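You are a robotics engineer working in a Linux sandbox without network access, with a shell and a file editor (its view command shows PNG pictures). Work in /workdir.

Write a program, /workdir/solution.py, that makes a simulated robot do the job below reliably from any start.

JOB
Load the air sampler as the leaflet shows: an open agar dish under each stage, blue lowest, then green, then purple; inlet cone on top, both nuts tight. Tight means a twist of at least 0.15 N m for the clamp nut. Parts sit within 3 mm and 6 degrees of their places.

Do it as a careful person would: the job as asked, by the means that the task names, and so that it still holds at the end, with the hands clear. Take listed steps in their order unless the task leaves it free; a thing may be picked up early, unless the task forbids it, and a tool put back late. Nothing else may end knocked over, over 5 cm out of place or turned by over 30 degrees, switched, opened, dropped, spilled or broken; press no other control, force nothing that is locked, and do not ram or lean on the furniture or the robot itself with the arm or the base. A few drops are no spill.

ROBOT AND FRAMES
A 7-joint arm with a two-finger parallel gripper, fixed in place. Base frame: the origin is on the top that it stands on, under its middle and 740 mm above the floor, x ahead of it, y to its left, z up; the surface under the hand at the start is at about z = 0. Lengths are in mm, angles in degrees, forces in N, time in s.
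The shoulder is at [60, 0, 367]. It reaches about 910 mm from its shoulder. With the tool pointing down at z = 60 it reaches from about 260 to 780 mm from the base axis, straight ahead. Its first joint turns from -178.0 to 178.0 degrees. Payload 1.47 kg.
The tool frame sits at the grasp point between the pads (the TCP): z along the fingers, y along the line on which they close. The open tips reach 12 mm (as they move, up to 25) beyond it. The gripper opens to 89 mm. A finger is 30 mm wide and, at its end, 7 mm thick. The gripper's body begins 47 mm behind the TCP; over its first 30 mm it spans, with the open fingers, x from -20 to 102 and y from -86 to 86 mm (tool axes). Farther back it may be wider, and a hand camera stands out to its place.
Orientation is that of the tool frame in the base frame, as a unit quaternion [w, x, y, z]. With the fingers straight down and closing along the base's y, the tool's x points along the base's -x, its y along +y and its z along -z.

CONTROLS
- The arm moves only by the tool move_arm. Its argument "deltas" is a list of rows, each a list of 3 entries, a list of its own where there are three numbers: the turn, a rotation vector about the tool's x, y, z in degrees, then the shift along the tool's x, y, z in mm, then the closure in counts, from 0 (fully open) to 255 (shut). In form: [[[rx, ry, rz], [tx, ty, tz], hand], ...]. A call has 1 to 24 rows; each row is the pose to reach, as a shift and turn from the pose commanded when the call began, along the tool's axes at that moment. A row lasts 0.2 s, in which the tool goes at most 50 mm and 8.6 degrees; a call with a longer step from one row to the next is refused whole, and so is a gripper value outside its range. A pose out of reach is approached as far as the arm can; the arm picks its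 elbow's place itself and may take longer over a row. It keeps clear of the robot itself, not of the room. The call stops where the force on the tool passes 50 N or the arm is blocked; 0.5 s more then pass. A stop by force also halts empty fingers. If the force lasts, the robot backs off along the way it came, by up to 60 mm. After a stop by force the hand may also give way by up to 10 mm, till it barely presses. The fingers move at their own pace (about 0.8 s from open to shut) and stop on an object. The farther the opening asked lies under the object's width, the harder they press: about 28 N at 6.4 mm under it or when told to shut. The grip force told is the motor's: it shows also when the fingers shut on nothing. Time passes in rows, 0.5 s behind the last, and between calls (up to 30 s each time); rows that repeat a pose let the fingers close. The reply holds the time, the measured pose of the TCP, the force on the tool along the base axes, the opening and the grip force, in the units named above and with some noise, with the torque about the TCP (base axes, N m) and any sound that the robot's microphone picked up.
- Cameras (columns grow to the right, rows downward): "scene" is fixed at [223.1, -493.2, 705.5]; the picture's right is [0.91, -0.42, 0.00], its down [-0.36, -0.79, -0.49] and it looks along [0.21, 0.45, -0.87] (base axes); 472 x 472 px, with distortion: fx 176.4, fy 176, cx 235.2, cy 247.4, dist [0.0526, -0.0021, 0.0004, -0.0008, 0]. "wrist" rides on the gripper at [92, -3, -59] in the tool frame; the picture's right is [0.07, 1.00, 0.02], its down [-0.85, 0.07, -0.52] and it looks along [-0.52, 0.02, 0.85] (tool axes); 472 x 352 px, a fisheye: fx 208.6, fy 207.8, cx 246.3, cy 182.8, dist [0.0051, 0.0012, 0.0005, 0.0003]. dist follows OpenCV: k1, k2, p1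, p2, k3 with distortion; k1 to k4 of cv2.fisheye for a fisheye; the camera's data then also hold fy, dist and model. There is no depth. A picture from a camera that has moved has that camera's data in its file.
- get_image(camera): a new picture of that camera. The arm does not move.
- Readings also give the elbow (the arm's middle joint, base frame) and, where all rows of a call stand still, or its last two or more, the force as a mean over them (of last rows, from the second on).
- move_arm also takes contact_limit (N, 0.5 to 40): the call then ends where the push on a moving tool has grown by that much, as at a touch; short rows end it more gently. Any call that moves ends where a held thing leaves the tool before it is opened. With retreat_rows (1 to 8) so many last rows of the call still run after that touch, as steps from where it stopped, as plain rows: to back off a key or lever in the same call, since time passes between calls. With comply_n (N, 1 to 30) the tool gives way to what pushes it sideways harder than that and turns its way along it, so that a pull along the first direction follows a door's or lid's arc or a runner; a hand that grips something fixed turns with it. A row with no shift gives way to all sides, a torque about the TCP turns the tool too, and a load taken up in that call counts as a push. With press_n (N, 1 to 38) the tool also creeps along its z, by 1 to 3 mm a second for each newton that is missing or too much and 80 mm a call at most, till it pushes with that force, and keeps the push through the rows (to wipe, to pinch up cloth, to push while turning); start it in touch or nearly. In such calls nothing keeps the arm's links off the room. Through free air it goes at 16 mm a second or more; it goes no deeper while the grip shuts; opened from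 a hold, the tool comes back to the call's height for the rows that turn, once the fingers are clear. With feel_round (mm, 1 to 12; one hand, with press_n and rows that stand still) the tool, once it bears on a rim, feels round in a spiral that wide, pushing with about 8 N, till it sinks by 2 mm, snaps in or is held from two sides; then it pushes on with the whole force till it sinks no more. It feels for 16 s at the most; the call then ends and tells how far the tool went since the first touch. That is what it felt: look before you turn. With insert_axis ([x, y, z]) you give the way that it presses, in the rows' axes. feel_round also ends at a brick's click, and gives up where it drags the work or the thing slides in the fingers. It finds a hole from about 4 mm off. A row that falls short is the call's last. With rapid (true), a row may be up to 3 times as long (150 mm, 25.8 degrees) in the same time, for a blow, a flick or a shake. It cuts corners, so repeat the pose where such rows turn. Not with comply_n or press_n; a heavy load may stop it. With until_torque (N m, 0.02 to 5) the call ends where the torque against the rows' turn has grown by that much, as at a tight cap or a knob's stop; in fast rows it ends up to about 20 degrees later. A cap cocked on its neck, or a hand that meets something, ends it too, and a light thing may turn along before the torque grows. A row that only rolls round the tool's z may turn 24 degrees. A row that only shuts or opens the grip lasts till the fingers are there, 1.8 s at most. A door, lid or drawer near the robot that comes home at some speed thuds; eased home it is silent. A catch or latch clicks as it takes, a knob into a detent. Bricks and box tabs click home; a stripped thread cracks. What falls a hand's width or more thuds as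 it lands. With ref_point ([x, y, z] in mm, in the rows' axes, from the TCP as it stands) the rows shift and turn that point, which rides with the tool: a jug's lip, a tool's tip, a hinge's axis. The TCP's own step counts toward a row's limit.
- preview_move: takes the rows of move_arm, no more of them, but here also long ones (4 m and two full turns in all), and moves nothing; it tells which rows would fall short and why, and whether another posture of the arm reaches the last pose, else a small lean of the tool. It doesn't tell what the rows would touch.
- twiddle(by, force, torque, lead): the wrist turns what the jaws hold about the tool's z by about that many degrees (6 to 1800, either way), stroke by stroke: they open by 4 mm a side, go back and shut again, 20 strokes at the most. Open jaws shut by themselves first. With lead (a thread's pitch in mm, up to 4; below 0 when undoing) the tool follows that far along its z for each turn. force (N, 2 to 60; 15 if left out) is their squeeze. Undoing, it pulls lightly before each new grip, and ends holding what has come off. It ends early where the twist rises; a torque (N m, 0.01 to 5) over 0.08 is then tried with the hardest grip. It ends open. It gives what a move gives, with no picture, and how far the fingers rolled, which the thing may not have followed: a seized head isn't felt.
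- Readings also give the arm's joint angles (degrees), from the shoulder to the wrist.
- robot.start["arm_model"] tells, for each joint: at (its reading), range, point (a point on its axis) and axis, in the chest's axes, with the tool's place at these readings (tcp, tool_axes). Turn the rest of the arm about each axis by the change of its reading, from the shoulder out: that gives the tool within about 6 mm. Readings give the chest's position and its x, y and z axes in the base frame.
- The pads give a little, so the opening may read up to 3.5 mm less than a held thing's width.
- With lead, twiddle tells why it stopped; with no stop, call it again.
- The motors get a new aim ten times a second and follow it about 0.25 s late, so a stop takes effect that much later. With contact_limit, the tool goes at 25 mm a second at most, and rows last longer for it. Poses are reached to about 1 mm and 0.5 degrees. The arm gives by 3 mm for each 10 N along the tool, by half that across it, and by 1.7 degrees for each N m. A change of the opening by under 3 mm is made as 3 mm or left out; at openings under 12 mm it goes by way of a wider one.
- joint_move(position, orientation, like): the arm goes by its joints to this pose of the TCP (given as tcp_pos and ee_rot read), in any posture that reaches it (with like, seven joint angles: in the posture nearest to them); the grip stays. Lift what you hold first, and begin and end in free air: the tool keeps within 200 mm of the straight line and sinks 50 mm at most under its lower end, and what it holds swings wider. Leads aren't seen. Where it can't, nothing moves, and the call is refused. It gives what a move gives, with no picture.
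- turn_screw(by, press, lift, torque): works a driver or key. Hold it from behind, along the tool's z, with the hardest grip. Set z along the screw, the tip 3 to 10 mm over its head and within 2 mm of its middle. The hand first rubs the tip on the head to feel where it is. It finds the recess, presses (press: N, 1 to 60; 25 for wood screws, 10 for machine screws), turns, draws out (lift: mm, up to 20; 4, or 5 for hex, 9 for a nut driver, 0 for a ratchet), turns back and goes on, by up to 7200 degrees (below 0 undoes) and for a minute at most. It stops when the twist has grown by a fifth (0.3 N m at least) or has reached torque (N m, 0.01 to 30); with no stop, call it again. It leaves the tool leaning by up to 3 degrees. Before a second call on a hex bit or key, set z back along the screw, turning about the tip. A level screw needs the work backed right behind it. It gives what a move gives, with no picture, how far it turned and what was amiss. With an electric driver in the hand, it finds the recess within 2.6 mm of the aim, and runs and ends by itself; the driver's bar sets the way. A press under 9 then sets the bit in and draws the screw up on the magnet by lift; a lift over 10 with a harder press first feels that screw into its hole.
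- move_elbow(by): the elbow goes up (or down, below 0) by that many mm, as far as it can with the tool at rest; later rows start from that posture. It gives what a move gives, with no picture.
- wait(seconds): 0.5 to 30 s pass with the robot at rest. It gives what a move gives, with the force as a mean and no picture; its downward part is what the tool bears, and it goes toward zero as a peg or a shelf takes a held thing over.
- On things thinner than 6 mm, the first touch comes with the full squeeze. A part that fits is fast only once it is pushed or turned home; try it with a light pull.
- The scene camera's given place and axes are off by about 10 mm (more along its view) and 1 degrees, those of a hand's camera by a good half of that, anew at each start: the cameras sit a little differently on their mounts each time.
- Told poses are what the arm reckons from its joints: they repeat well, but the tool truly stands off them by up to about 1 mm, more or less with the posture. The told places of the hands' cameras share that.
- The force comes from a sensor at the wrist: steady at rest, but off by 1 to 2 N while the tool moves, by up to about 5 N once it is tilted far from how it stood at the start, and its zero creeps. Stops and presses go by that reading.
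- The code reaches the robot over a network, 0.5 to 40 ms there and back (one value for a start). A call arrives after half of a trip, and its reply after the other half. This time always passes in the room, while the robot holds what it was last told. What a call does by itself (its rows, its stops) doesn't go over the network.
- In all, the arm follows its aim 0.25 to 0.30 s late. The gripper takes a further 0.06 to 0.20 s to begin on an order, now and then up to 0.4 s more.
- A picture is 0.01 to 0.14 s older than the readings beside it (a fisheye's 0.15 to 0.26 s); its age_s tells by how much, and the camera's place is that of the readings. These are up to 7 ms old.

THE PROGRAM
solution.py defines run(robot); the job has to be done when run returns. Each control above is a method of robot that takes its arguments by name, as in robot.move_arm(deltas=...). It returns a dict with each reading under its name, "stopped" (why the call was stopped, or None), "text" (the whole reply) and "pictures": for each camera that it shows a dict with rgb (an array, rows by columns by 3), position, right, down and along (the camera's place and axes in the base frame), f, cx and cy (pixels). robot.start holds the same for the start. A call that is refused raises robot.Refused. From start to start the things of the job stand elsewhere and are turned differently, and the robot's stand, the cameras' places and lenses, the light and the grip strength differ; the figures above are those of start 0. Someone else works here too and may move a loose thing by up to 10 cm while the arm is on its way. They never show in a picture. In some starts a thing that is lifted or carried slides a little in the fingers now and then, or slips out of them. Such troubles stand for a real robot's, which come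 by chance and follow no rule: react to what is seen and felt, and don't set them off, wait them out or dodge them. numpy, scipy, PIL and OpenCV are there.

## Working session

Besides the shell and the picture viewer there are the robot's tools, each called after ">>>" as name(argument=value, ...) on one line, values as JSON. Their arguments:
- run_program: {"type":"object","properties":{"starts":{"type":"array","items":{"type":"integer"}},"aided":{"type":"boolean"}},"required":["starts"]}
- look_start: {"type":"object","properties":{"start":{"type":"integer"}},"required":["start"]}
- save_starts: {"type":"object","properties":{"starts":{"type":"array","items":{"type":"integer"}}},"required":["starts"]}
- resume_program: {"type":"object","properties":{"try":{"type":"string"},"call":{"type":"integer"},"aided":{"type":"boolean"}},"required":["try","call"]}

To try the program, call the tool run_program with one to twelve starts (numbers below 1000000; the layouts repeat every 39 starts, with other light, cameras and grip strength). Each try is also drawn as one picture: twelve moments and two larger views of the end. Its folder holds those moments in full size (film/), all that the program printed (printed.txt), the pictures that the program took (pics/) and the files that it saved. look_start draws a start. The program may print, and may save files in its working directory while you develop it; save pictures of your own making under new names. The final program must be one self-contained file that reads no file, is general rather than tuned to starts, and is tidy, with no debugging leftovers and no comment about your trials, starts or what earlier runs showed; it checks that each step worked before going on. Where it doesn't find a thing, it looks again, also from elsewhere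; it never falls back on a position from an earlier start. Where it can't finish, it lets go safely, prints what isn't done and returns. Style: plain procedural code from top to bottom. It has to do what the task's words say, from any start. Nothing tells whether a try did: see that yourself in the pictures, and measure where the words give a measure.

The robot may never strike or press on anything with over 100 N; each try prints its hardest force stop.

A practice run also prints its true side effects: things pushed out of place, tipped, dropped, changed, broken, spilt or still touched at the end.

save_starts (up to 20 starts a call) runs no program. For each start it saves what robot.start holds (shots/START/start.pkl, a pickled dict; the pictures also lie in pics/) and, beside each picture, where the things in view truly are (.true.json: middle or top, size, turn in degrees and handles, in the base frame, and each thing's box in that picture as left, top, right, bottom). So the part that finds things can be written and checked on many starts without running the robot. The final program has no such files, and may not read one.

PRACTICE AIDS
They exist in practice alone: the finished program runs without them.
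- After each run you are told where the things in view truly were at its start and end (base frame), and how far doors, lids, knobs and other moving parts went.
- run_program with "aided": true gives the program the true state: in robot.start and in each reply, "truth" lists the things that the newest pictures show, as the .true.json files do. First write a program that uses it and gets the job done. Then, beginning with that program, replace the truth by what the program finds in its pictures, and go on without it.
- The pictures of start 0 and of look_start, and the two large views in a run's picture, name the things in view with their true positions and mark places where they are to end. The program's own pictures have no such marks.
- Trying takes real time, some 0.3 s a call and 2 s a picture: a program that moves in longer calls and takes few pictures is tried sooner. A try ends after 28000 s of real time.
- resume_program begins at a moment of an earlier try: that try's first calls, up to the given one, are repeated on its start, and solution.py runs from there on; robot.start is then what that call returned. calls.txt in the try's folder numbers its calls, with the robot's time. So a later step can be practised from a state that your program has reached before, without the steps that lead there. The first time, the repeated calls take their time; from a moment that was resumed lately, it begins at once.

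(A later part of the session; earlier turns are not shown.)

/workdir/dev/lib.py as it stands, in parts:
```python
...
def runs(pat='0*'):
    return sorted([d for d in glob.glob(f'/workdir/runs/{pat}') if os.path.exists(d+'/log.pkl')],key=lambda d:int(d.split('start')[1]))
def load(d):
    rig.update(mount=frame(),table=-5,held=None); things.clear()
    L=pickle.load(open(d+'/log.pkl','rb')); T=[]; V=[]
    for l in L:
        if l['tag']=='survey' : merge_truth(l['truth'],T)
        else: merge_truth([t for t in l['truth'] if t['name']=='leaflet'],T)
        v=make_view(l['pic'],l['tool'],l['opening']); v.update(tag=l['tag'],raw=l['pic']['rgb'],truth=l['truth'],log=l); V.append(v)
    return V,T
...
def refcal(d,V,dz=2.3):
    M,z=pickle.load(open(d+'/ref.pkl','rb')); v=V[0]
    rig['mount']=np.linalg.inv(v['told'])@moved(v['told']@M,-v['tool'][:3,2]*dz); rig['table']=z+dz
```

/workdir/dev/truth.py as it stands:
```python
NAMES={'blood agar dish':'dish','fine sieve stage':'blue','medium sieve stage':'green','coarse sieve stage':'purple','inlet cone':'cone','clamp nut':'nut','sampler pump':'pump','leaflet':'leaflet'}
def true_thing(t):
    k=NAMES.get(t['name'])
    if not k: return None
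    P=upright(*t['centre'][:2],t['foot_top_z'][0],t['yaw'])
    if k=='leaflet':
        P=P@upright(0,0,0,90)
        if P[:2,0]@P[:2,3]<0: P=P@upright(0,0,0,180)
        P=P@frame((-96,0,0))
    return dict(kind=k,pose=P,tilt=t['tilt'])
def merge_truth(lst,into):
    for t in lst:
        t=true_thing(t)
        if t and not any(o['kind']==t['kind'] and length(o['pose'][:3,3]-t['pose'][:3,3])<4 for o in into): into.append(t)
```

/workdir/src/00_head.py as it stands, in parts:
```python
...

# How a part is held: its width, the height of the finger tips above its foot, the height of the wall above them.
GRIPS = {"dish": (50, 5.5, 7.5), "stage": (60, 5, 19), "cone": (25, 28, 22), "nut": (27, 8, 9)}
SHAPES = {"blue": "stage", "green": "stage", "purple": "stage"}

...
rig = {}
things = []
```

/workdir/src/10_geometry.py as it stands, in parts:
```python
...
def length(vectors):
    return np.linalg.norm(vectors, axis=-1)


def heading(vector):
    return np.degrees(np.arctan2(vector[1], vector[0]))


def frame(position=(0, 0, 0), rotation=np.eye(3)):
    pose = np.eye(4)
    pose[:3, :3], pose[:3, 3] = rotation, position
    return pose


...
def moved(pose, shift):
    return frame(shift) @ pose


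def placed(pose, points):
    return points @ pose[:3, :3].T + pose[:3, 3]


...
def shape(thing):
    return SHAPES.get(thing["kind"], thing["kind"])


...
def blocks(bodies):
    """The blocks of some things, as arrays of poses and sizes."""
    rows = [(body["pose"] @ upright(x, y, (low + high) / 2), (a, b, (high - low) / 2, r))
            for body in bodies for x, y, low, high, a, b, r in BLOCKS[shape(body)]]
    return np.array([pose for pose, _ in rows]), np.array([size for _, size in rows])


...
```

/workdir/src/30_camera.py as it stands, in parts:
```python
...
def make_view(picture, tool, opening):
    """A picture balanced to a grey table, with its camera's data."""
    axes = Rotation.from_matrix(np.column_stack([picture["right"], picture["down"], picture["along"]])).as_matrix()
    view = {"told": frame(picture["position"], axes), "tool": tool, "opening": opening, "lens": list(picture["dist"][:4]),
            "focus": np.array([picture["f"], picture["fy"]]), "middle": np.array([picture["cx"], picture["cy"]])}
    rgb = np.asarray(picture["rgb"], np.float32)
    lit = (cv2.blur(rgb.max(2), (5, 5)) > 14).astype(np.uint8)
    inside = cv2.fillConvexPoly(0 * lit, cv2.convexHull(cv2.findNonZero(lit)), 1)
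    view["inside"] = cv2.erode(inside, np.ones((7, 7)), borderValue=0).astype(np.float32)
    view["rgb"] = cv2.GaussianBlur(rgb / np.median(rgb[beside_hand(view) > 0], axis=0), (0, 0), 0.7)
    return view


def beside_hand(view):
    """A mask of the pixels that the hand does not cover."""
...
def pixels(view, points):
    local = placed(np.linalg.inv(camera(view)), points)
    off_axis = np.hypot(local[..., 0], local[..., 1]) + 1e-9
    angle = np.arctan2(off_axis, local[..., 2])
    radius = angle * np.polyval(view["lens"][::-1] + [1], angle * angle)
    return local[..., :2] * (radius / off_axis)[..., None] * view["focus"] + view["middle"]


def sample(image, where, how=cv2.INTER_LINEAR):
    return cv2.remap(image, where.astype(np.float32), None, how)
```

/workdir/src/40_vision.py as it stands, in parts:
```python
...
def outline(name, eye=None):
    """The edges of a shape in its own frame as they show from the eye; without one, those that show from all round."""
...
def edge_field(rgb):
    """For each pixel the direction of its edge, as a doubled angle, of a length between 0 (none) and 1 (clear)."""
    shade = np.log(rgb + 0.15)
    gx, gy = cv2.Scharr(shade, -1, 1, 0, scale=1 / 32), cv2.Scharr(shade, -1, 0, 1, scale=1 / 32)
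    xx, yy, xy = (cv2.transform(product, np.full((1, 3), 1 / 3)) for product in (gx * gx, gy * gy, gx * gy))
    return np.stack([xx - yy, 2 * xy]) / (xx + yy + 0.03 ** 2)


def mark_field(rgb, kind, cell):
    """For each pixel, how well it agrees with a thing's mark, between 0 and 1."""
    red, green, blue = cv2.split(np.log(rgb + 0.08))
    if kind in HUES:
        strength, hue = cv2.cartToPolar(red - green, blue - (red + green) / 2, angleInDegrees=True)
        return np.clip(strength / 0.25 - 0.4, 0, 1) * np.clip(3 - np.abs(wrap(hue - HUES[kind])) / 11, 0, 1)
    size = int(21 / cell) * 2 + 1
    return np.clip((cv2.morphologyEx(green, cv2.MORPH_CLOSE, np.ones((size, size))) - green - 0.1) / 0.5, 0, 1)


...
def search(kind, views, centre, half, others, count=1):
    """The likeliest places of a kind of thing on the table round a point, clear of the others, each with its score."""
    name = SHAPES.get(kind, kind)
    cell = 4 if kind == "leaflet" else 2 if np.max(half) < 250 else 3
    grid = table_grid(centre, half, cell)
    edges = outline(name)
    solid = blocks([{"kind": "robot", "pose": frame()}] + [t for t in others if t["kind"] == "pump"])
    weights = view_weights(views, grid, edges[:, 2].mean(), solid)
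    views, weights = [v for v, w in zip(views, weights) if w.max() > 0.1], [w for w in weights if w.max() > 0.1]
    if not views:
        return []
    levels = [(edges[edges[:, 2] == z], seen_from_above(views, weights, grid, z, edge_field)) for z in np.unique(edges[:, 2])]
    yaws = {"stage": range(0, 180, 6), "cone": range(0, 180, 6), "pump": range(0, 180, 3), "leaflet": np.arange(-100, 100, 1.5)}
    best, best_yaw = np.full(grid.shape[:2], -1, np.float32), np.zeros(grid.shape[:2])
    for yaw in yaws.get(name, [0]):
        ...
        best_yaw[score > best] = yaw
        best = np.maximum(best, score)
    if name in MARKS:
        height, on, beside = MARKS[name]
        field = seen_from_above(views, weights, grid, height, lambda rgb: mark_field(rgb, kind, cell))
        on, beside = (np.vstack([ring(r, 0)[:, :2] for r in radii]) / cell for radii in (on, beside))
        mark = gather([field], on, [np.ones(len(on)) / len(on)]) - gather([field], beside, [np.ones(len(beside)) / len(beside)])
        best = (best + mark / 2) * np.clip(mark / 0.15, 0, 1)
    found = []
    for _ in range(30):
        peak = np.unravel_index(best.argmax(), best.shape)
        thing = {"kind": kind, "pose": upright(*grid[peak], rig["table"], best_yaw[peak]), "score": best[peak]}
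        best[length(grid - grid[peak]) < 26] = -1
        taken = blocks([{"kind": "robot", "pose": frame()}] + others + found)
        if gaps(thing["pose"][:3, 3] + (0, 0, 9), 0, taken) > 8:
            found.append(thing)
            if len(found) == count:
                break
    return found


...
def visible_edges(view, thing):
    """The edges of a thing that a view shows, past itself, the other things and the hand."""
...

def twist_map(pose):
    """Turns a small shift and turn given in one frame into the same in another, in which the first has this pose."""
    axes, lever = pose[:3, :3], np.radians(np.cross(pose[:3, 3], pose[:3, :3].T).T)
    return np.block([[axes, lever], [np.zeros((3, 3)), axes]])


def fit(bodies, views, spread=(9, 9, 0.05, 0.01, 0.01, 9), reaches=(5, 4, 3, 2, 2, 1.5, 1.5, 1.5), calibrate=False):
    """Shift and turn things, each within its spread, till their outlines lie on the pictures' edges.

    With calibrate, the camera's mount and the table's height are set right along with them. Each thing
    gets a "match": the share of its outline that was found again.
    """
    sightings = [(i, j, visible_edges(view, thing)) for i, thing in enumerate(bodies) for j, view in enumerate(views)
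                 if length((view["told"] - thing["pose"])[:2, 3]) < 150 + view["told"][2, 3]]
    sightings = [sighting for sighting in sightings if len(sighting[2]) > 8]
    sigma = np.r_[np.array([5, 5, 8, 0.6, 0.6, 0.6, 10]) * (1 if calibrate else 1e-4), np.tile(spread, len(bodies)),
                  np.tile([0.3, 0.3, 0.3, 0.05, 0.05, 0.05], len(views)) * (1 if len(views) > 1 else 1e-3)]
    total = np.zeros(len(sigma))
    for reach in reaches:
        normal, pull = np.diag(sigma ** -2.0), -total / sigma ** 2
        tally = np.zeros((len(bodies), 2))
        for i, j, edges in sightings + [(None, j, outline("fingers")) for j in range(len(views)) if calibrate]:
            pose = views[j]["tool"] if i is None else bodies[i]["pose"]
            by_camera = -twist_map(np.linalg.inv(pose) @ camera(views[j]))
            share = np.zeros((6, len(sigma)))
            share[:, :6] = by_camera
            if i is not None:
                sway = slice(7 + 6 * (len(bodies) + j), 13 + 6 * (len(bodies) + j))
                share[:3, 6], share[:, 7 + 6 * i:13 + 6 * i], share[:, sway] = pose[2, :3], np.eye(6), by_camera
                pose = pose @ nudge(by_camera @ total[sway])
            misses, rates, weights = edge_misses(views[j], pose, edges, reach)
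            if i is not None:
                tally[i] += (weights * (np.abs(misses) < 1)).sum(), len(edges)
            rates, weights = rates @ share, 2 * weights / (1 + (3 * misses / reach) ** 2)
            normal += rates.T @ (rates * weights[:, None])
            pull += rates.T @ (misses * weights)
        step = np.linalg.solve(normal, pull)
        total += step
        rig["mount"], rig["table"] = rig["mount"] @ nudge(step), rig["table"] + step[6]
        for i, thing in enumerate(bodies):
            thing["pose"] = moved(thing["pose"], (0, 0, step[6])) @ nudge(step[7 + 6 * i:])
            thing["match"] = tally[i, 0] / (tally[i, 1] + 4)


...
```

View /workdir/dev/v.png

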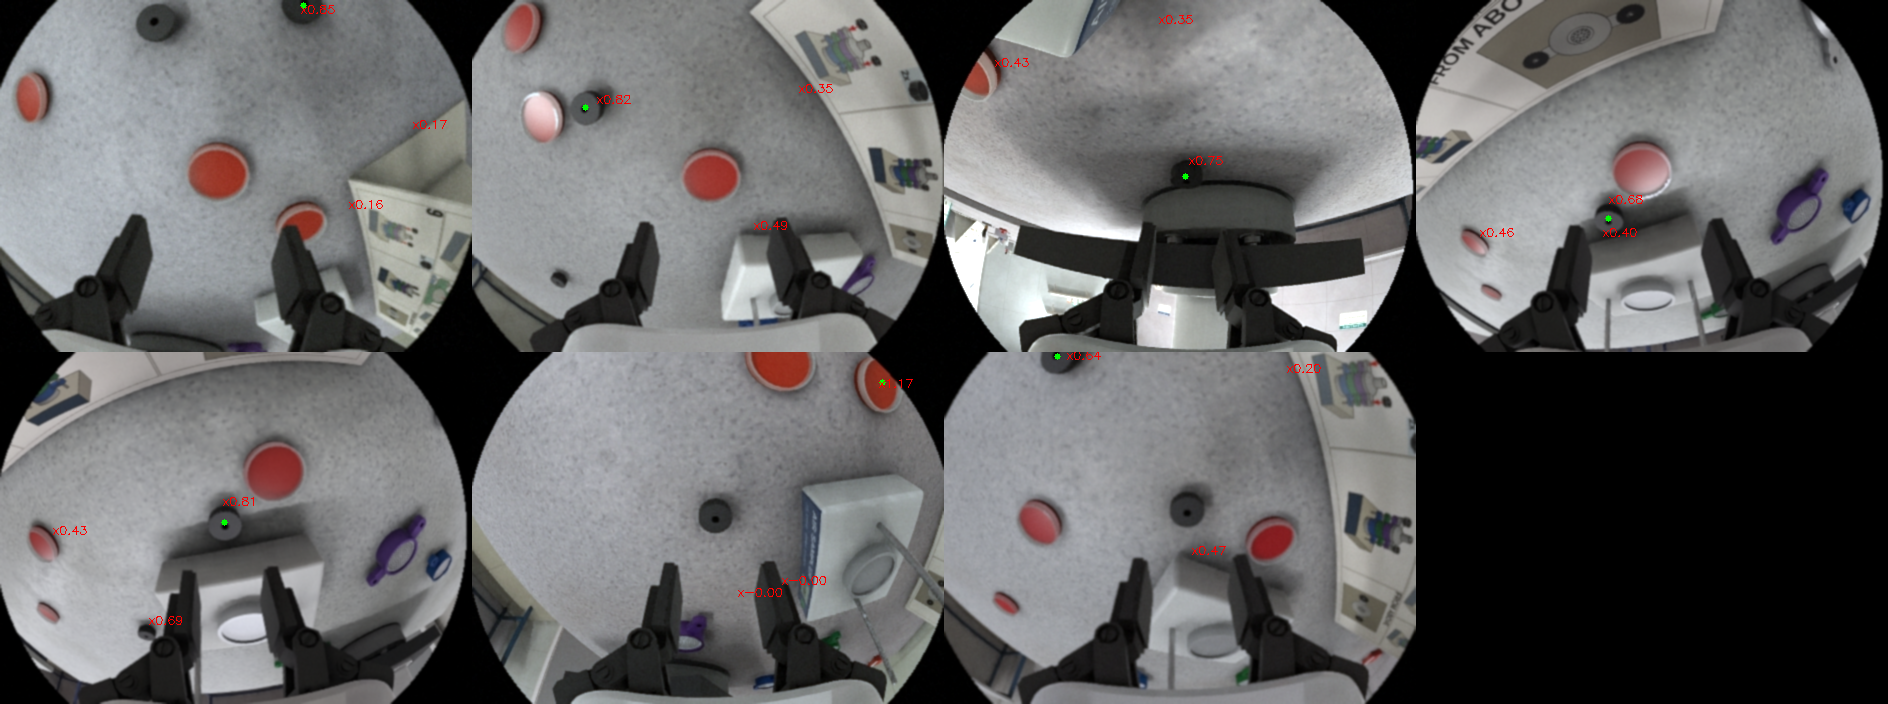

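```bash
cd /workdir && python3 - <<'E'
s=open('src/40_vision.py').read()
s=s.replace("- green - 0.1) / 0.5, 0, 1)","- green - 0.1) / 0.7, 0, 1.4)").replace("how well it agrees with a thing's mark, between 0 and 1","how well it agrees with a thing's mark: its hue, or darker than what lies round it")
s=s.replace('''
    With calibrate, the camera's mount and the table's height are set right along with them. Each thing
    gets a "match": the share of its outline that was found again.
''','''
    With calibrate, the camera's mount and the table's height are set right along with them.
''')
s=s.replace("        tally = np.zeros((len(bodies), 2))\n","").replace('''            if i is not None:
                tally[i] += (weights * (np.abs(misses) < 1)).sum(), len(edges)
''','').replace('''            thing["match"] = tally[i, 0] / (tally[i, 1] + 4)\n''','')
s=s.replace('''def twist_map(''','''def likeness(thing, view):
    """How well the picture's edges follow the outline of a thing, from about 0 (not at all) to 1."""
    edges = visible_edges(view, thing)
    if len(edges) < 8:
        return 0.0
    spots = pixels(view, placed(thing["pose"], edges[:, :3]))
    doubled = 2 * np.radians(heading((pixels(view, placed(thing["pose"], edges[:, :3] + edges[:, 3:] / 10)) - spots).T) + 90)
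    field = np.array([sample(part, spots[None])[0] for part in view["edges"]])
    return (field * [np.cos(doubled), np.sin(doubled)]).sum() / (len(edges) + 4)


def twist_map(''')
s=s.replace("best[length(grid - grid[peak]) < 26] = -1","best[length(grid - grid[peak]) < 12] = -1").replace('''        taken = blocks([{"kind": "robot", "pose": frame()}] + others + found)
''','').replace('''    found = []
    for _ in range(30):''','''    found, taken = [], blocks([STAND] + others)
    for _ in range(80):''').replace('{"kind": "robot", "pose": frame()}','STAND')
open('src/40_vision.py','w').write(s)
s=open('src/30_camera.py').read()
s=s.replace("(0, 0), 0.7)\n","(0, 0), 0.7)\n    view[\"edges\"] = edge_field(view[\"rgb\"])\n")
open('src/30_camera.py','w').write(s)
s=open('src/10_geometry.py').read().replace('{"kind": "robot", "pose": frame()}','STAND'); open('src/10_geometry.py','w').write(s)
s=open('src/00_head.py').read().replace('}\n\n# How a part is held','}\nSTAND = {"kind": "robot", "pose": np.eye(4)}\n\n# How a part is held'); open('src/00_head.py','w').write(s)
E
cd dev; cat > t6.py <<'E'
from lib import *
Z={}
for n,d in enumerate(runs(sys.argv[1])):
    V,T=load(d); refcal(d,V); things.extend(T)
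    for v in V:
        if v['tag']=='survey': continue
        for t in T:
            if t['kind']=='leaflet': continue
            t['pose'][2,3]=rig['table']; r=length((v['told']-t['pose'])[:2,3]); fr=sample(beside_hand(v),pixels(v,placed(t['pose'],outline(shape(t))[:,:3]))[None]).mean()
            aim=bool(v['tag'].endswith(t['kind']) and length((v['tool']-t['pose'])[:2,3])<85)
            if not aim and (fr<.95 or r>1.1*v['told'][2,3] or len(visible_edges(v,t))<len(outline(shape(t)))*.8): continue
            things[:]=[o for o in T if o is not t]
            f=search(t['kind'],[v],t['pose'][:2,3],190,things,5)
            for x in f: fit([x],[v],reaches=(6,5,4,3,2,1.5)); x['l']=likeness(x,v)
            things[:]=T
            good=[(x['score']+x['l'],x['score'],x['l']) for x in f if length((x['pose']-t['pose'])[:2,3])<4]; bad=[(x['score']+x['l'],x['score'],x['l']) for x in f if length((x['pose']-t['pose'])[:2,3])>=(30 if t['kind']=='nut' else 60)]
            g,b=max(good+[(0,0,0)]),max(bad+[(0,0,0)])
            x=dict(kind=t['kind'],pose=moved(t['pose'],(20,15,0))); things[:]=[o for o in T if o is not t]; fit([x],[v]); e=likeness(x,v)*(length((x['pose']-t['pose'])[:2,3])>4); things[:]=T
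            Z.setdefault((shape(t),aim),[]).append((*g,*b,e))
            if g[0]<max(x['score']+x['l'] for x in f): print(d[-8:],v['tag'],t['kind'],aim,round(fr,2),round(r),np.array(g),np.array(b))
for k in sorted(Z): z=np.array(Z[k]); print(k,len(z),'sum',np.sort(z[:,0])[:3],np.sort(z[:,3])[-3:],'like',np.sort(z[:,2])[:4],np.median(z[:,2]).round(2),np.sort(z[:,5])[-3:],'shifted',np.sort(z[:,6])[-3:])
E
time python3 t6.py '009*'
```

```text
9_start2 pump nut False 1.0 230 [0.79 0.15 0.64] [0.24 0.16 0.09]
9_start2 hover dish nut False 1.0 96 [1.2  0.45 0.75] [0.62 0.42 0.2 ]
9_start3 pump nut False 1.0 177 [1.33 0.55 0.78] [0.36 0.3  0.06]
_start10 hover dish nut False 1.0 142 [0 0 0] [0.54 0.46 0.08]
_start22 cal dish False 1.0 202 [0 0 0] [0 0 0]
_start22 pump nut False 1.0 266 [0.98 0.52 0.46] [1.03 0.49 0.53]
('cone', False) 13 sum [1.63 1.71 1.8 ] [0.73 0.79 0.86] like [0.56 0.59 0.61 0.61] 0.62 [0.11 0.14 0.17] shifted [0.05 0.07 0.12]
('cone', True) 12 sum [1.94 1.99 2.  ] [0.92 0.92 0.98] like [0.71 0.71 0.73 0.76] 0.77 [0.14 0.17 0.17] shifted [0.05 0.06 0.07]
('dish', False) 82 sum [0.   1.07 1.34] [0. 0. 0.] like [0.   0.53 0.57 0.57] 0.83 [0. 0. 0.] shifted [0.01 0.04 0.05]
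('dish', True) 36 sum [1.92 1.99 1.99] [0. 0. 0.] like [0.71 0.71 0.74 0.77] 0.87 [0. 0. 0.] shifted [-0.01 -0.    0.04]
('nut', False) 52 sum [0.   0.79 0.98] [1.04 1.06 1.19] like [0.   0.46 0.62 0.63] 0.78 [0.38 0.42 0.53] shifted [0.17 0.24 0.3 ]
('nut', True) 24 sum [1.16 1.35 1.73] [0.84 0.86 0.92] like [0.54 0.67 0.77 0.8 ] 0.83 [0.25 0.29 0.36] shifted [0.03 0.05 0.05]
('pump', False) 8 sum [1.19 1.31 1.39] [0.   0.   0.51] like [0.6  0.63 0.7  0.71] 0.72 [0.   0.   0.22] shifted [0.1  0.11 0.23]
('pump', True) 43 sum [1.19 1.19 1.2 ] [0.63 0.65 0.66] like [0.55 0.55 0.56 0.56] 0.66 [0.26 0.27 0.28] shifted [0.18 0.21 0.21]
('stage', False) 118 sum [1.21 1.37 1.42] [0.   0.   0.29] like [0.59 0.62 0.66 0.66] 0.8 [0.   0.   0.07] shifted [0.15 0.18 0.2 ]
('stage', True) 36 sum [1.38 1.41 1.46] [0.   0.   0.45] like [0.66 0.71 0.71 0.74] 0.8 [0.  0.  0.2] shifted [0.05 0.08 0.09]
real	1m59.918s
user	1m59.858s
sys	0m0.116s
```

```bash
cd /workdir && ls -la . src dev && cat src/00_head.py src/10_geometry.py
```

```text
.:
total 60
drwxr-xr-x  8 agent agent  4096 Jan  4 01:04 .
drwxr-xr-x 22 root  root   4096 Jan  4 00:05 ..
drwxr-xr-x  2 agent agent  4096 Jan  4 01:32 dev
drwxr-xr-x  2 agent agent  4096 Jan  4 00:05 pics
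drwxr-xr-x 19 agent agent  4096 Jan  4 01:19 runs
drwxr-xr-x 41 agent agent  4096 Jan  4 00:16 shots
-rw-r--r--  1 agent agent 21315 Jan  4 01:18 solution.py
drwxr-xr-x  2 agent agent  4096 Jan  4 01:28 src
drwxr-xr-x  3 agent agent  4096 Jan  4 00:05 start0

dev:
total 33960
drwxr-xr-x 2 agent agent    4096 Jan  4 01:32 .
drwxr-xr-x 8 agent agent    4096 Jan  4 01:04 ..
-rw-r--r-- 1 agent agent     683 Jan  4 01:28 a.txt
-rw-r--r-- 1 agent agent     672 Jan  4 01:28 b.txt
-rw-r--r-- 1 agent agent    2156 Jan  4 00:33 base0.py
-rwxr-xr-x 1 agent agent     103 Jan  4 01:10 build.sh
-rw-r--r-- 1 agent agent    1527 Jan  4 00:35 cal1.py
-rw-r--r-- 1 agent agent    1221 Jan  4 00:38 cal2.py
-rw-r--r-- 1 agent agent 7021747 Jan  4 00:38 cal_cone.pkl
-rw-r--r-- 1 agent agent 4014374 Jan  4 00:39 cal_dish.pkl
-rw-r--r-- 1 agent agent 4012896 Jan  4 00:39 cal_nut.pkl
-rw-r--r-- 1 agent agent 8027172 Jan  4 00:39 cal_pump.pkl
-rw-r--r-- 1 agent agent 5517895 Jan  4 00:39 cal_stage.pkl
-rw-r--r-- 1 agent agent    2866 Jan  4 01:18 collect.py
-rw-r--r-- 1 agent agent    1693 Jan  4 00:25 kin0.py
-rw-r--r-- 1 agent agent    3120 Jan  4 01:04 kin1.py
-rw-r--r-- 1 agent agent    1715 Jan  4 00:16 layouts.py
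-rw-r--r-- 1 agent agent  141224 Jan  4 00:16 layouts0.png
-rw-r--r-- 1 agent agent  135948 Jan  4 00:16 layouts1.png
-rw-r--r-- 1 agent agent    2271 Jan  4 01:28 lib.py
-rw-r--r-- 1 agent agent     734 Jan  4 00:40 m1.py
-rw-r--r-- 1 agent agent     826 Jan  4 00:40 m2.py
-rw-r--r-- 1 agent agent    2217 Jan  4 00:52 m3.py
-rw-r--r-- 1 agent agent    1102 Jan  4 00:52 m4.py
-rw-r--r-- 1 agent agent    1562 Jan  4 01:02 m5.py
-rw-r--r-- 1 agent agent  564484 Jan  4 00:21 m_scene.jpg
-rw-r--r-- 1 agent agent  757096 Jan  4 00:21 m_wrist.jpg
-rw-r--r-- 1 agent agent    2807 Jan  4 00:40 metro.py
-rw-r--r-- 1 agent agent     387 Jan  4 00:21 mont.py
-rw-r--r-- 1 agent agent    1045 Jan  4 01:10 p1.py
-rw-r--r-- 1 agent agent    2686 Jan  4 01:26 ref.py
-rw-r--r-- 1 agent agent    1193 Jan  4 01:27 ref2.py
-rw-r--r-- 1 agent agent    4366 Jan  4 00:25 t.py
-rw-r--r-- 1 agent agent     323 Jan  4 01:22 t1.py
-rw-r--r-- 1 agent agent    1026 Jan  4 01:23 t2.py
-rw-r--r-- 1 agent agent     988 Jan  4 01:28 t3.py
-rw-r--r-- 1 agent agent    1301 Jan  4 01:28 t4.py
-rw-r--r-- 1 agent agent    2120 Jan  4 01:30 t5.py
-rw-r--r-- 1 agent agent    1734 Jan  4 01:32 t6.py
-rw-r--r-- 1 agent agent    1017 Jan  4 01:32 t7.py
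-rw-r--r-- 1 agent agent     701 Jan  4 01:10 truth.py
-rw-r--r-- 1 agent agent 1557942 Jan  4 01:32 v.png
-rw-r--r-- 1 agent agent 2856731 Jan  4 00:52 v1.png
-rw-r--r-- 1 agent agent     871 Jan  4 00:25 view.py
-rw-r--r-- 1 agent agent    3115 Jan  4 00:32 vis0.py

src:
total 48
drwxr-xr-x 2 agent agent  4096 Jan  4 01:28 .
drwxr-xr-x 8 agent agent  4096 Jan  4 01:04 ..
-rw-r--r-- 1 agent agent  2513 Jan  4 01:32 00_head.py
-rw-r--r-- 1 agent agent 12267 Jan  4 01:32 10_geometry.py
-rw-r--r-- 1 agent agent  3034 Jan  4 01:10 20_motion.py
-rw-r--r-- 1 agent agent  2305 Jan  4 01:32 30_camera.py
-rw-r--r-- 1 agent agent 14725 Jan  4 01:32 40_vision.py
"""Load the air sampler: a dish under each of three stages, the inlet cone on top, both nuts tight.

Lengths are in mm and angles in degrees. A pose is a 4 x 4 matrix in the base frame. A part's own frame
sits under its middle, with x along its ears (for the pump, along the line of its rods).
"""
import cv2
import numpy as np
from scipy.optimize import least_squares
from scipy.sparse.csgraph import shortest_path
from scipy.spatial.transform import Rotation

SHOULDER = np.array([60.0, 0.0, 367.0])
UPPER_ARM = np.array([52.5, 0.0, 293.0])
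FOREARM = np.array([-77.5, 0.0, 342.5])
HAND = np.array([-76.0, 0.0, 246.8])
JOINT_LOW = np.array([-171, -112, -70, 1, -75, -60, -171])
JOINT_HIGH = np.array([171, 114, 70, 176, 75, 174, 171])

# The gripper by its opening: the closure in counts, and how far the finger tips stand beyond the TCP.
OPENINGS = [0, 25.8, 36.7, 49, 58.8, 68, 88.7]
COUNTS = [255, 180, 150, 115, 85, 60, 0]
TIPS = [24.1, 24.9, 24.4, 23, 21.2, 19.2, 12]
WIDE_OPEN = OPENINGS[-1]

# Bodies as upright blocks with round corners: x, y, bottom, top, half length, half width, corner radius.
BLOCKS = {
    "dish": [(0, 0, 0, 13, 0, 0, 25)],
    "stage": [(0, 0, 0, 24, 0, 0, 30), (0, 0, 7, 17, 50, 0, 9.8)],
    "cone": [(0, 0, 0, 10, 0, 0, 30), (0, 0, 0, 17, 0, 0, 21), (0, 0, 0, 10, 50, 0, 9.8), (0, 0, 0, 50, 0, 0, 12.5)],
    "nut": [(0, 0, 0, 16.7, 0, 0, 13.5)],
    "pump": [(0, 0, 0, 46, 75, 60, 0), (0, 0, 0, 62, 0, 0, 30), (50, 0, 0, 156, 0, 0, 3), (-50, 0, 0, 156, 0, 0, 3)],
    "jar": [(0, 0, 0, 108, 0, 0, 36)],
    "leaflet": [(100, 0, 0, 11 * k, 100 - 6.2 * k + 6, 212, 0) for k in range(1, 26)] + [(400, 0, 0, 1500, 200, 2000, 0)],
    "robot": [(0, 42, 67, 100, 140, 174, 0), (0, 0, -20, 67, 0, 0, 116), (60, 0, 100, 430, 0, 0, 66),
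              (-100, 175, 100, 1200, 0, 0, 45)],
}
STAND = {"kind": "robot", "pose": np.eye(4)}

# How a part is held: its width, the height of the finger tips above its foot, the height of the wall above them.
GRIPS = {"dish": (50, 5.5, 7.5), "stage": (60, 5, 19), "cone": (25, 28, 22), "nut": (27, 8, 9)}
SHAPES = {"blue": "stage", "green": "stage", "purple": "stage"}

# The patch that marks a thing: its height, radii that lie on it, radii that lie beside it. Without a hue it is dark.
MARKS = {"stage": (18, (28,), (14, 42)), "dish": (6, (8, 18), (31,)), "nut": (12, (8,), (21,)),
         "cone": (50, (5,), (14,)), "jar": (106, (8, 20), (34,))}
HUES = {"dish": -30, "jar": -25, "purple": 57, "blue": 125, "green": 183}

rig = {}
things = []


# ---------------------------------------------------------------- geometry

def turn(axis, degrees):
    """Rotation matrices about x, y or z, one for each angle given."""
    a = np.radians(np.asarray(degrees, float))
    i, j, k = {"x": (1, 2, 0), "y": (2, 0, 1), "z": (0, 1, 2)}[axis]
    m = np.zeros(a.shape + (3, 3))
    m[..., i, i] = m[..., j, j] = np.cos(a)
    m[..., j, i], m[..., i, j], m[..., k, k] = np.sin(a), -np.sin(a), 1
    return m


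def wrap(degrees):
    return (degrees + 180) % 360 - 180


def length(vectors):
    return np.linalg.norm(vectors, axis=-1)


def heading(vector):
    return np.degrees(np.arctan2(vector[1], vector[0]))


def frame(position=(0, 0, 0), rotation=np.eye(3)):
    pose = np.eye(4)
    pose[:3, :3], pose[:3, 3] = rotation, position
    return pose


def upright(x, y, z, yaw=0):
    return frame((x, y, z), turn("z", yaw))


def nudge(change):
    """The pose given by a shift and a rotation vector."""
    return frame(change[:3], cv2.Rodrigues(np.radians(change[3:6]))[0])


def moved(pose, shift):
    return frame(shift) @ pose


def placed(pose, points):
    return points @ pose[:3, :3].T + pose[:3, 3]


def lean(pose):
    return np.degrees(np.arccos(min(1, abs(pose[2, 2]))))


def tool_down(yaw, pitch=0):
    """Fingers down with the camera looking along yaw; pitch swings the fingers that way."""
    return turn("z", yaw) @ turn("y", 180 - pitch)


def over_table(bearing, radius, height, roll=0, pitch=0):
    """A tool pose in polar terms round the first joint, with the camera on the outer side at roll 0."""
    x, y, _ = SHOULDER + turn("z", bearing)[:, 0] * radius
    return frame((x, y, height), tool_down(bearing + 180 - roll, pitch))


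def shape(thing):
    return SHAPES.get(thing["kind"], thing["kind"])


# ---------------------------------------------------------------- the arm's postures and clearances

def arm_at(joints):
    """Elbow, wrist, TCP and tool axes for joint angles (one set or many)."""
    axes = [np.eye(3)]
    for i, axis in enumerate("zyzyzyz"):
        axes.append(axes[-1] @ turn(axis, joints[..., i] + 180 * (i == 6)))
    elbow = SHOULDER + axes[3] @ UPPER_ARM
    wrist = elbow + axes[4] @ FOREARM
    return elbow, wrist, wrist + axes[6] @ HAND, axes[7]


def postures(tool):
    """Joint angles that reach a tool pose, sampled over the last joint, the most natural first."""
    q7 = np.arange(-170.0, 171.0, 2)
    hand = tool[:3, :3] @ turn("z", 180 - q7)
    span = np.einsum("nij,ni->nj", hand, tool[:3, 3] - hand @ HAND - SHOULDER)
    a, b = length(UPPER_ARM), length(FOREARM)
    found = []
    with np.errstate(invalid="ignore"):
        q4 = np.degrees(np.arccos((length(span) ** 2 - a * a - b * b) / (2 * a * b)) + np.arccos(UPPER_ARM @ FOREARM / (a * b)))
        flat = turn("y", -q4) @ UPPER_ARM + FOREARM
        side = np.arcsin(-span[:, 1] / flat[:, 0])
        for q5 in (side, np.pi - side):
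            q6 = np.degrees(np.arctan2(flat[:, 0] * np.cos(q5), flat[:, 2]) - np.arctan2(span[:, 0], span[:, 2]))
            m = hand @ turn("y", -q6) @ turn("z", -np.degrees(q5)) @ turn("y", -q4)
            for s in (1, -1):
                shoulder = np.arctan2(s * m[:, 1, 2], s * m[:, 0, 2]), s * np.arccos(m[:, 2, 2]), np.arctan2(s * m[:, 2, 1], -s * m[:, 2, 0])
                found.append(wrap(np.column_stack([*np.degrees(shoulder), q4, np.degrees(q5), q6, q7])))
    q = np.vstack(found)
    q = q[((q > JOINT_LOW) & (q < JOINT_HIGH)).all(1)]
    return q[np.argsort(awkwardness(q))]


def awkwardness(joints):
    """How far a posture is from one with the elbow up, the wrist straight and all joints well within range."""
    near_limit = np.maximum(0, 20 - np.minimum(joints - JOINT_LOW, JOINT_HIGH - joints)).sum(-1)
    return np.abs(joints[..., 2]) + 0.6 * np.abs(joints[..., 4]) + 0.1 * np.abs(joints[..., 6]) + near_limit


def finger_tip(opening):
    return np.interp(opening, OPENINGS, TIPS)


def hand_balls(opening):
    """The hand with its camera as balls in the tool frame: x, y, z, radius."""
    tip, y = finger_tip(opening), opening / 2
    ky, kz = (np.interp(opening, [0, 26, 59, 89], knuckle) for knuckle in ([42, 54, 68, 76], [-50, -53, -62, -74]))
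    side = [(x, y + 3.5, tip - z, 4.5) for x in (-11.5, 0, 11.5) for z in (4, 11)]
    side += [(x, y + 6.5, tip - z, 8) for x in (-9, 0, 9) for z in (21, 33)]
    side += [(-5, y + 7, tip - 45, 13), (5, y + 7, tip - 45, 13), (0, (y + 9 + ky) / 2, (tip - 45 + kz) / 2, 13), (0, ky, kz, 12)]
    side += [(0, 34, -66, 24), (0, 11, -66, 24), (0, 24, -100, 33), (0, 12, -140, 41)]
    middle = [(0, 0, z, 42) for z in (-180, -215, -250)]
    middle += [(-45, 0, -97, 22), (-45, 0, -118, 22), (92, 0, -88, 27), (60, 0, -112, 11)]
    return np.vstack([side, np.array(side) * [1, -1, 1, 1], middle])


def blocks(bodies):
    """The blocks of some things, as arrays of poses and sizes."""
    rows = [(body["pose"] @ upright(x, y, (low + high) / 2), (a, b, (high - low) / 2, r))
            for body in bodies for x, y, low, high, a, b, r in BLOCKS[shape(body)]]
    return np.array([pose for pose, _ in rows]), np.array([size for _, size in rows])


def obstacles(*left_out):
    """The blocks of the robot's stand and of all known things but those left out and the one in the hand."""
    others = [t for t in things if not any(t is other for other in (*left_out, rig["held"]))]
    return blocks([STAND] + others)


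def gaps(points, radii, solid):
    """For each ball, its distance from the nearest block."""
    poses, sizes = solid
    local = np.abs(np.einsum("...i,nij->...nj", points, poses[:, :3, :3]) - np.einsum("ni,nij->nj", poses[:, :3, 3], poses[:, :3, :3]))
    beyond = local - sizes[:, :3]
    sideways = length(np.maximum(beyond[..., :2], 0)) + np.minimum(beyond[..., :2].max(-1), 0) - sizes[:, 3]
    outside = np.hypot(np.maximum(sideways, 0), np.maximum(beyond[..., 2], 0))
    return (outside + np.minimum(np.maximum(sideways, beyond[..., 2]), 0)).min(-1) - radii


def sweep_gap(tools, balls, solid):
    """The least clearance of balls that ride with the tool along straight lines between poses of one orientation."""
    ends = np.array([tool[:3, 3] for tool in tools])
    path = np.vstack([ends[:1]] + [np.linspace(a, b, 2 + int(length(b - a) / 12))[1:] for a, b in zip(ends, ends[1:])])
    return gaps(path[:, None] + balls[:, :3] @ tools[0][:3, :3].T, balls[:, 3], solid).min()


def part_balls(thing, in_hand):
    """A held part as points on its rims, in the tool frame."""
    c, s = turn("z", np.arange(0, 360, 30))[:, :2, 0].T
    rims = [np.column_stack([r * c + a * np.sign(c), r * s, 0 * c + z])
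            for _, _, low, high, a, _, r in BLOCKS[shape(thing)] for z in (low, high)]
    points = placed(in_hand, np.vstack(rims))
    return np.column_stack([points, np.zeros(len(points))])


def arm_gaps(joints, balls, solid):
    """For each posture, the least clearance of hand, load and forearm from the things and the table."""
    elbow, wrist, tcp, axes = arm_at(joints)
    forearm = np.linspace(elbow, wrist, 5, axis=1)
    points = np.concatenate([tcp[:, None] + balls[:, :3] @ axes.transpose(0, 2, 1), forearm], axis=1)
    radii = np.r_[balls[:, 3], 65, 55, 50, 45, 45]
    return np.minimum(gaps(points, radii, solid), points[..., 2] - radii - rig["table"]).min(1)


def waypoints(start, goal):
    """Postures worth passing through between two others: lifted, drawn in, or part of the way round."""
    ends = []
    for joints in (start, goal):
        _, _, tcp, axes = arm_at(joints)
        bearing = heading(tcp - SHOULDER)
        ends.append([bearing, length((tcp - SHOULDER)[:2]), tcp[2], np.clip(wrap(bearing - heading(axes[:, 0])), -160, 160)])
    tools = [moved(frame(*arm_at(joints)[2:]), (0, 0, up)) for joints in (start, goal) for up in (60, 140)]
    for bearing, radius, _, roll in np.linspace(*ends, 5):
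        tools += [over_table(bearing, r, z, roll) for r in (np.clip(radius, 290, 600), 290) for z in (140, 260, 360)]
    return [found[0] for found in map(postures, tools) if len(found)]


def plan_route(start, goal, balls, barred):
    """The shortest clear chain of postures from start to goal that uses no barred hop, or None."""
    solid = obstacles()
    nodes = np.array([start, goal] + waypoints(start, goal))
    room = arm_gaps(nodes, balls, solid)
    keep = (room > 35) | (np.arange(len(nodes)) < 2)
    nodes, room = nodes[keep], room[keep]
    tcp = arm_at(nodes)[2]
    swing = np.abs(nodes[:, None] - nodes).max(-1)
    cost = 80 + length(tcp[:, None] - tcp) + swing
    for a, b in barred:
        cost[np.ix_(np.abs(nodes - a).max(1) < 8, np.abs(nodes - b).max(1) < 8)] = np.inf
    while True:
        total, before = shortest_path(cost, indices=0, return_predecessors=True)
        if np.isinf(total[1]):
            return None
        route = [1]
        while route[0]:
            route.insert(0, before[route[0]])
        for i, j in zip(route, route[1:]):
            way = np.linspace(nodes[i], nodes[j], 3 + int(swing[i, j] / 2.5))
            along = arm_at(way)[2]
            needed = np.minimum(room[i] + 0.1 * length(along - tcp[i]), room[j] + 0.1 * length(along - tcp[j])) - 3
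            if (arm_gaps(way, balls, solid) < np.minimum(needed, 28)).any():
                cost[i, j] = np.inf
                break
        else:
            return nodes[route]


def grasp_pose(thing, yaw, pitch):
    """The tool pose that takes a part by its round wall, with the lowest corner of the pads at the grip's height."""
    width, low, wall = GRIPS[shape(thing)]
    axes = tool_down(yaw, pitch)
    corner = axes @ [15 * np.sign(pitch), 0, finger_tip(width)]
    inset = min(15 * np.cos(np.radians(pitch)), 0.4 * wall / np.tan(np.radians(abs(pitch)))) * np.sign(pitch) if pitch else 0
    return frame(thing["pose"][:3, 3] + [0, 0, low - 2 * bool(pitch)] - turn("z", yaw)[:, 0] * inset - corner, axes)


def grasps(thing):
    """The ways to take a part, the best first: each has its poses, the opening to come with and a way out."""
    width = GRIPS[shape(thing)][0]
    around, itself = obstacles(thing), blocks([thing])
    ears = heading(thing["pose"][:3, 0]) if shape(thing) in ("stage", "cone") else 0
    found = []
    for pitch in (0, 20, -20, 35, -35, -50):
        for twist in range(-180, 180, 10):
            askew = abs(wrap(2 * twist)) / 2 * (shape(thing) == "stage")
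            if askew > 50 or pitch and any(way["cost"] < 150 for way in found):
                continue
            tool = grasp_pose(thing, ears + twist, pitch)
            hover = tool @ frame((0, 0, -75))
            openings = [opening for opening in (width + 16, width + 9) if sweep_gap([tool], hand_balls(opening), itself) > 1.5]
            if not openings or (placed(tool, hand_balls(width)[:, :3])[:, 2] - 1.3 * hand_balls(width)[:, 3]).min() < rig["table"] + 0.5:
                continue
            room, opening = max((min(sweep_gap([hover, tool], hand_balls(o), around), 16), o) for o in openings)
            low, high = postures(tool), postures(hover)
            if room < 1.5 or not len(low) or not len(high):
                continue
            strain = np.abs(high[:, None] - low).max(-1) + awkwardness(low) + awkwardness(high)[:, None]
            strain = strain.min(1)[:12] + 20 * np.maximum(0, 8 - arm_gaps(high[:12], hand_balls(opening), around))
            load = np.vstack([hand_balls(width), part_balls(thing, np.linalg.inv(tool) @ thing["pose"])])
            back = -turn("z", ears + twist)[:, 0] * np.sign(pitch) * 90
            exits = [[moved(tool, (0, 0, 75))], [hover], [moved(tool, s) for s in ((0, 0, 12), back + (0, 0, 12), back + (0, 0, 75))]]
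            exits = [way for way in exits if sweep_gap([tool] + way, load, around) > min(room, 4) - 2.5 and len(postures(way[-1]))]
            if exits:
                cost = strain.min() / 2 + 300 / (room + 1) + 2 * askew + (150 + abs(pitch)) * bool(pitch) + 150 * (askew > 20)
                found.append({"cost": cost, "tool": tool, "hover": hover, "joints": high[strain.argmin()], "opening": opening,
                              "exit": exits[0], "twist": twist, "pitch": pitch, "direct": not pitch and askew <= 20, "room": room})
    return sorted(found, key=lambda way: way["cost"])
```

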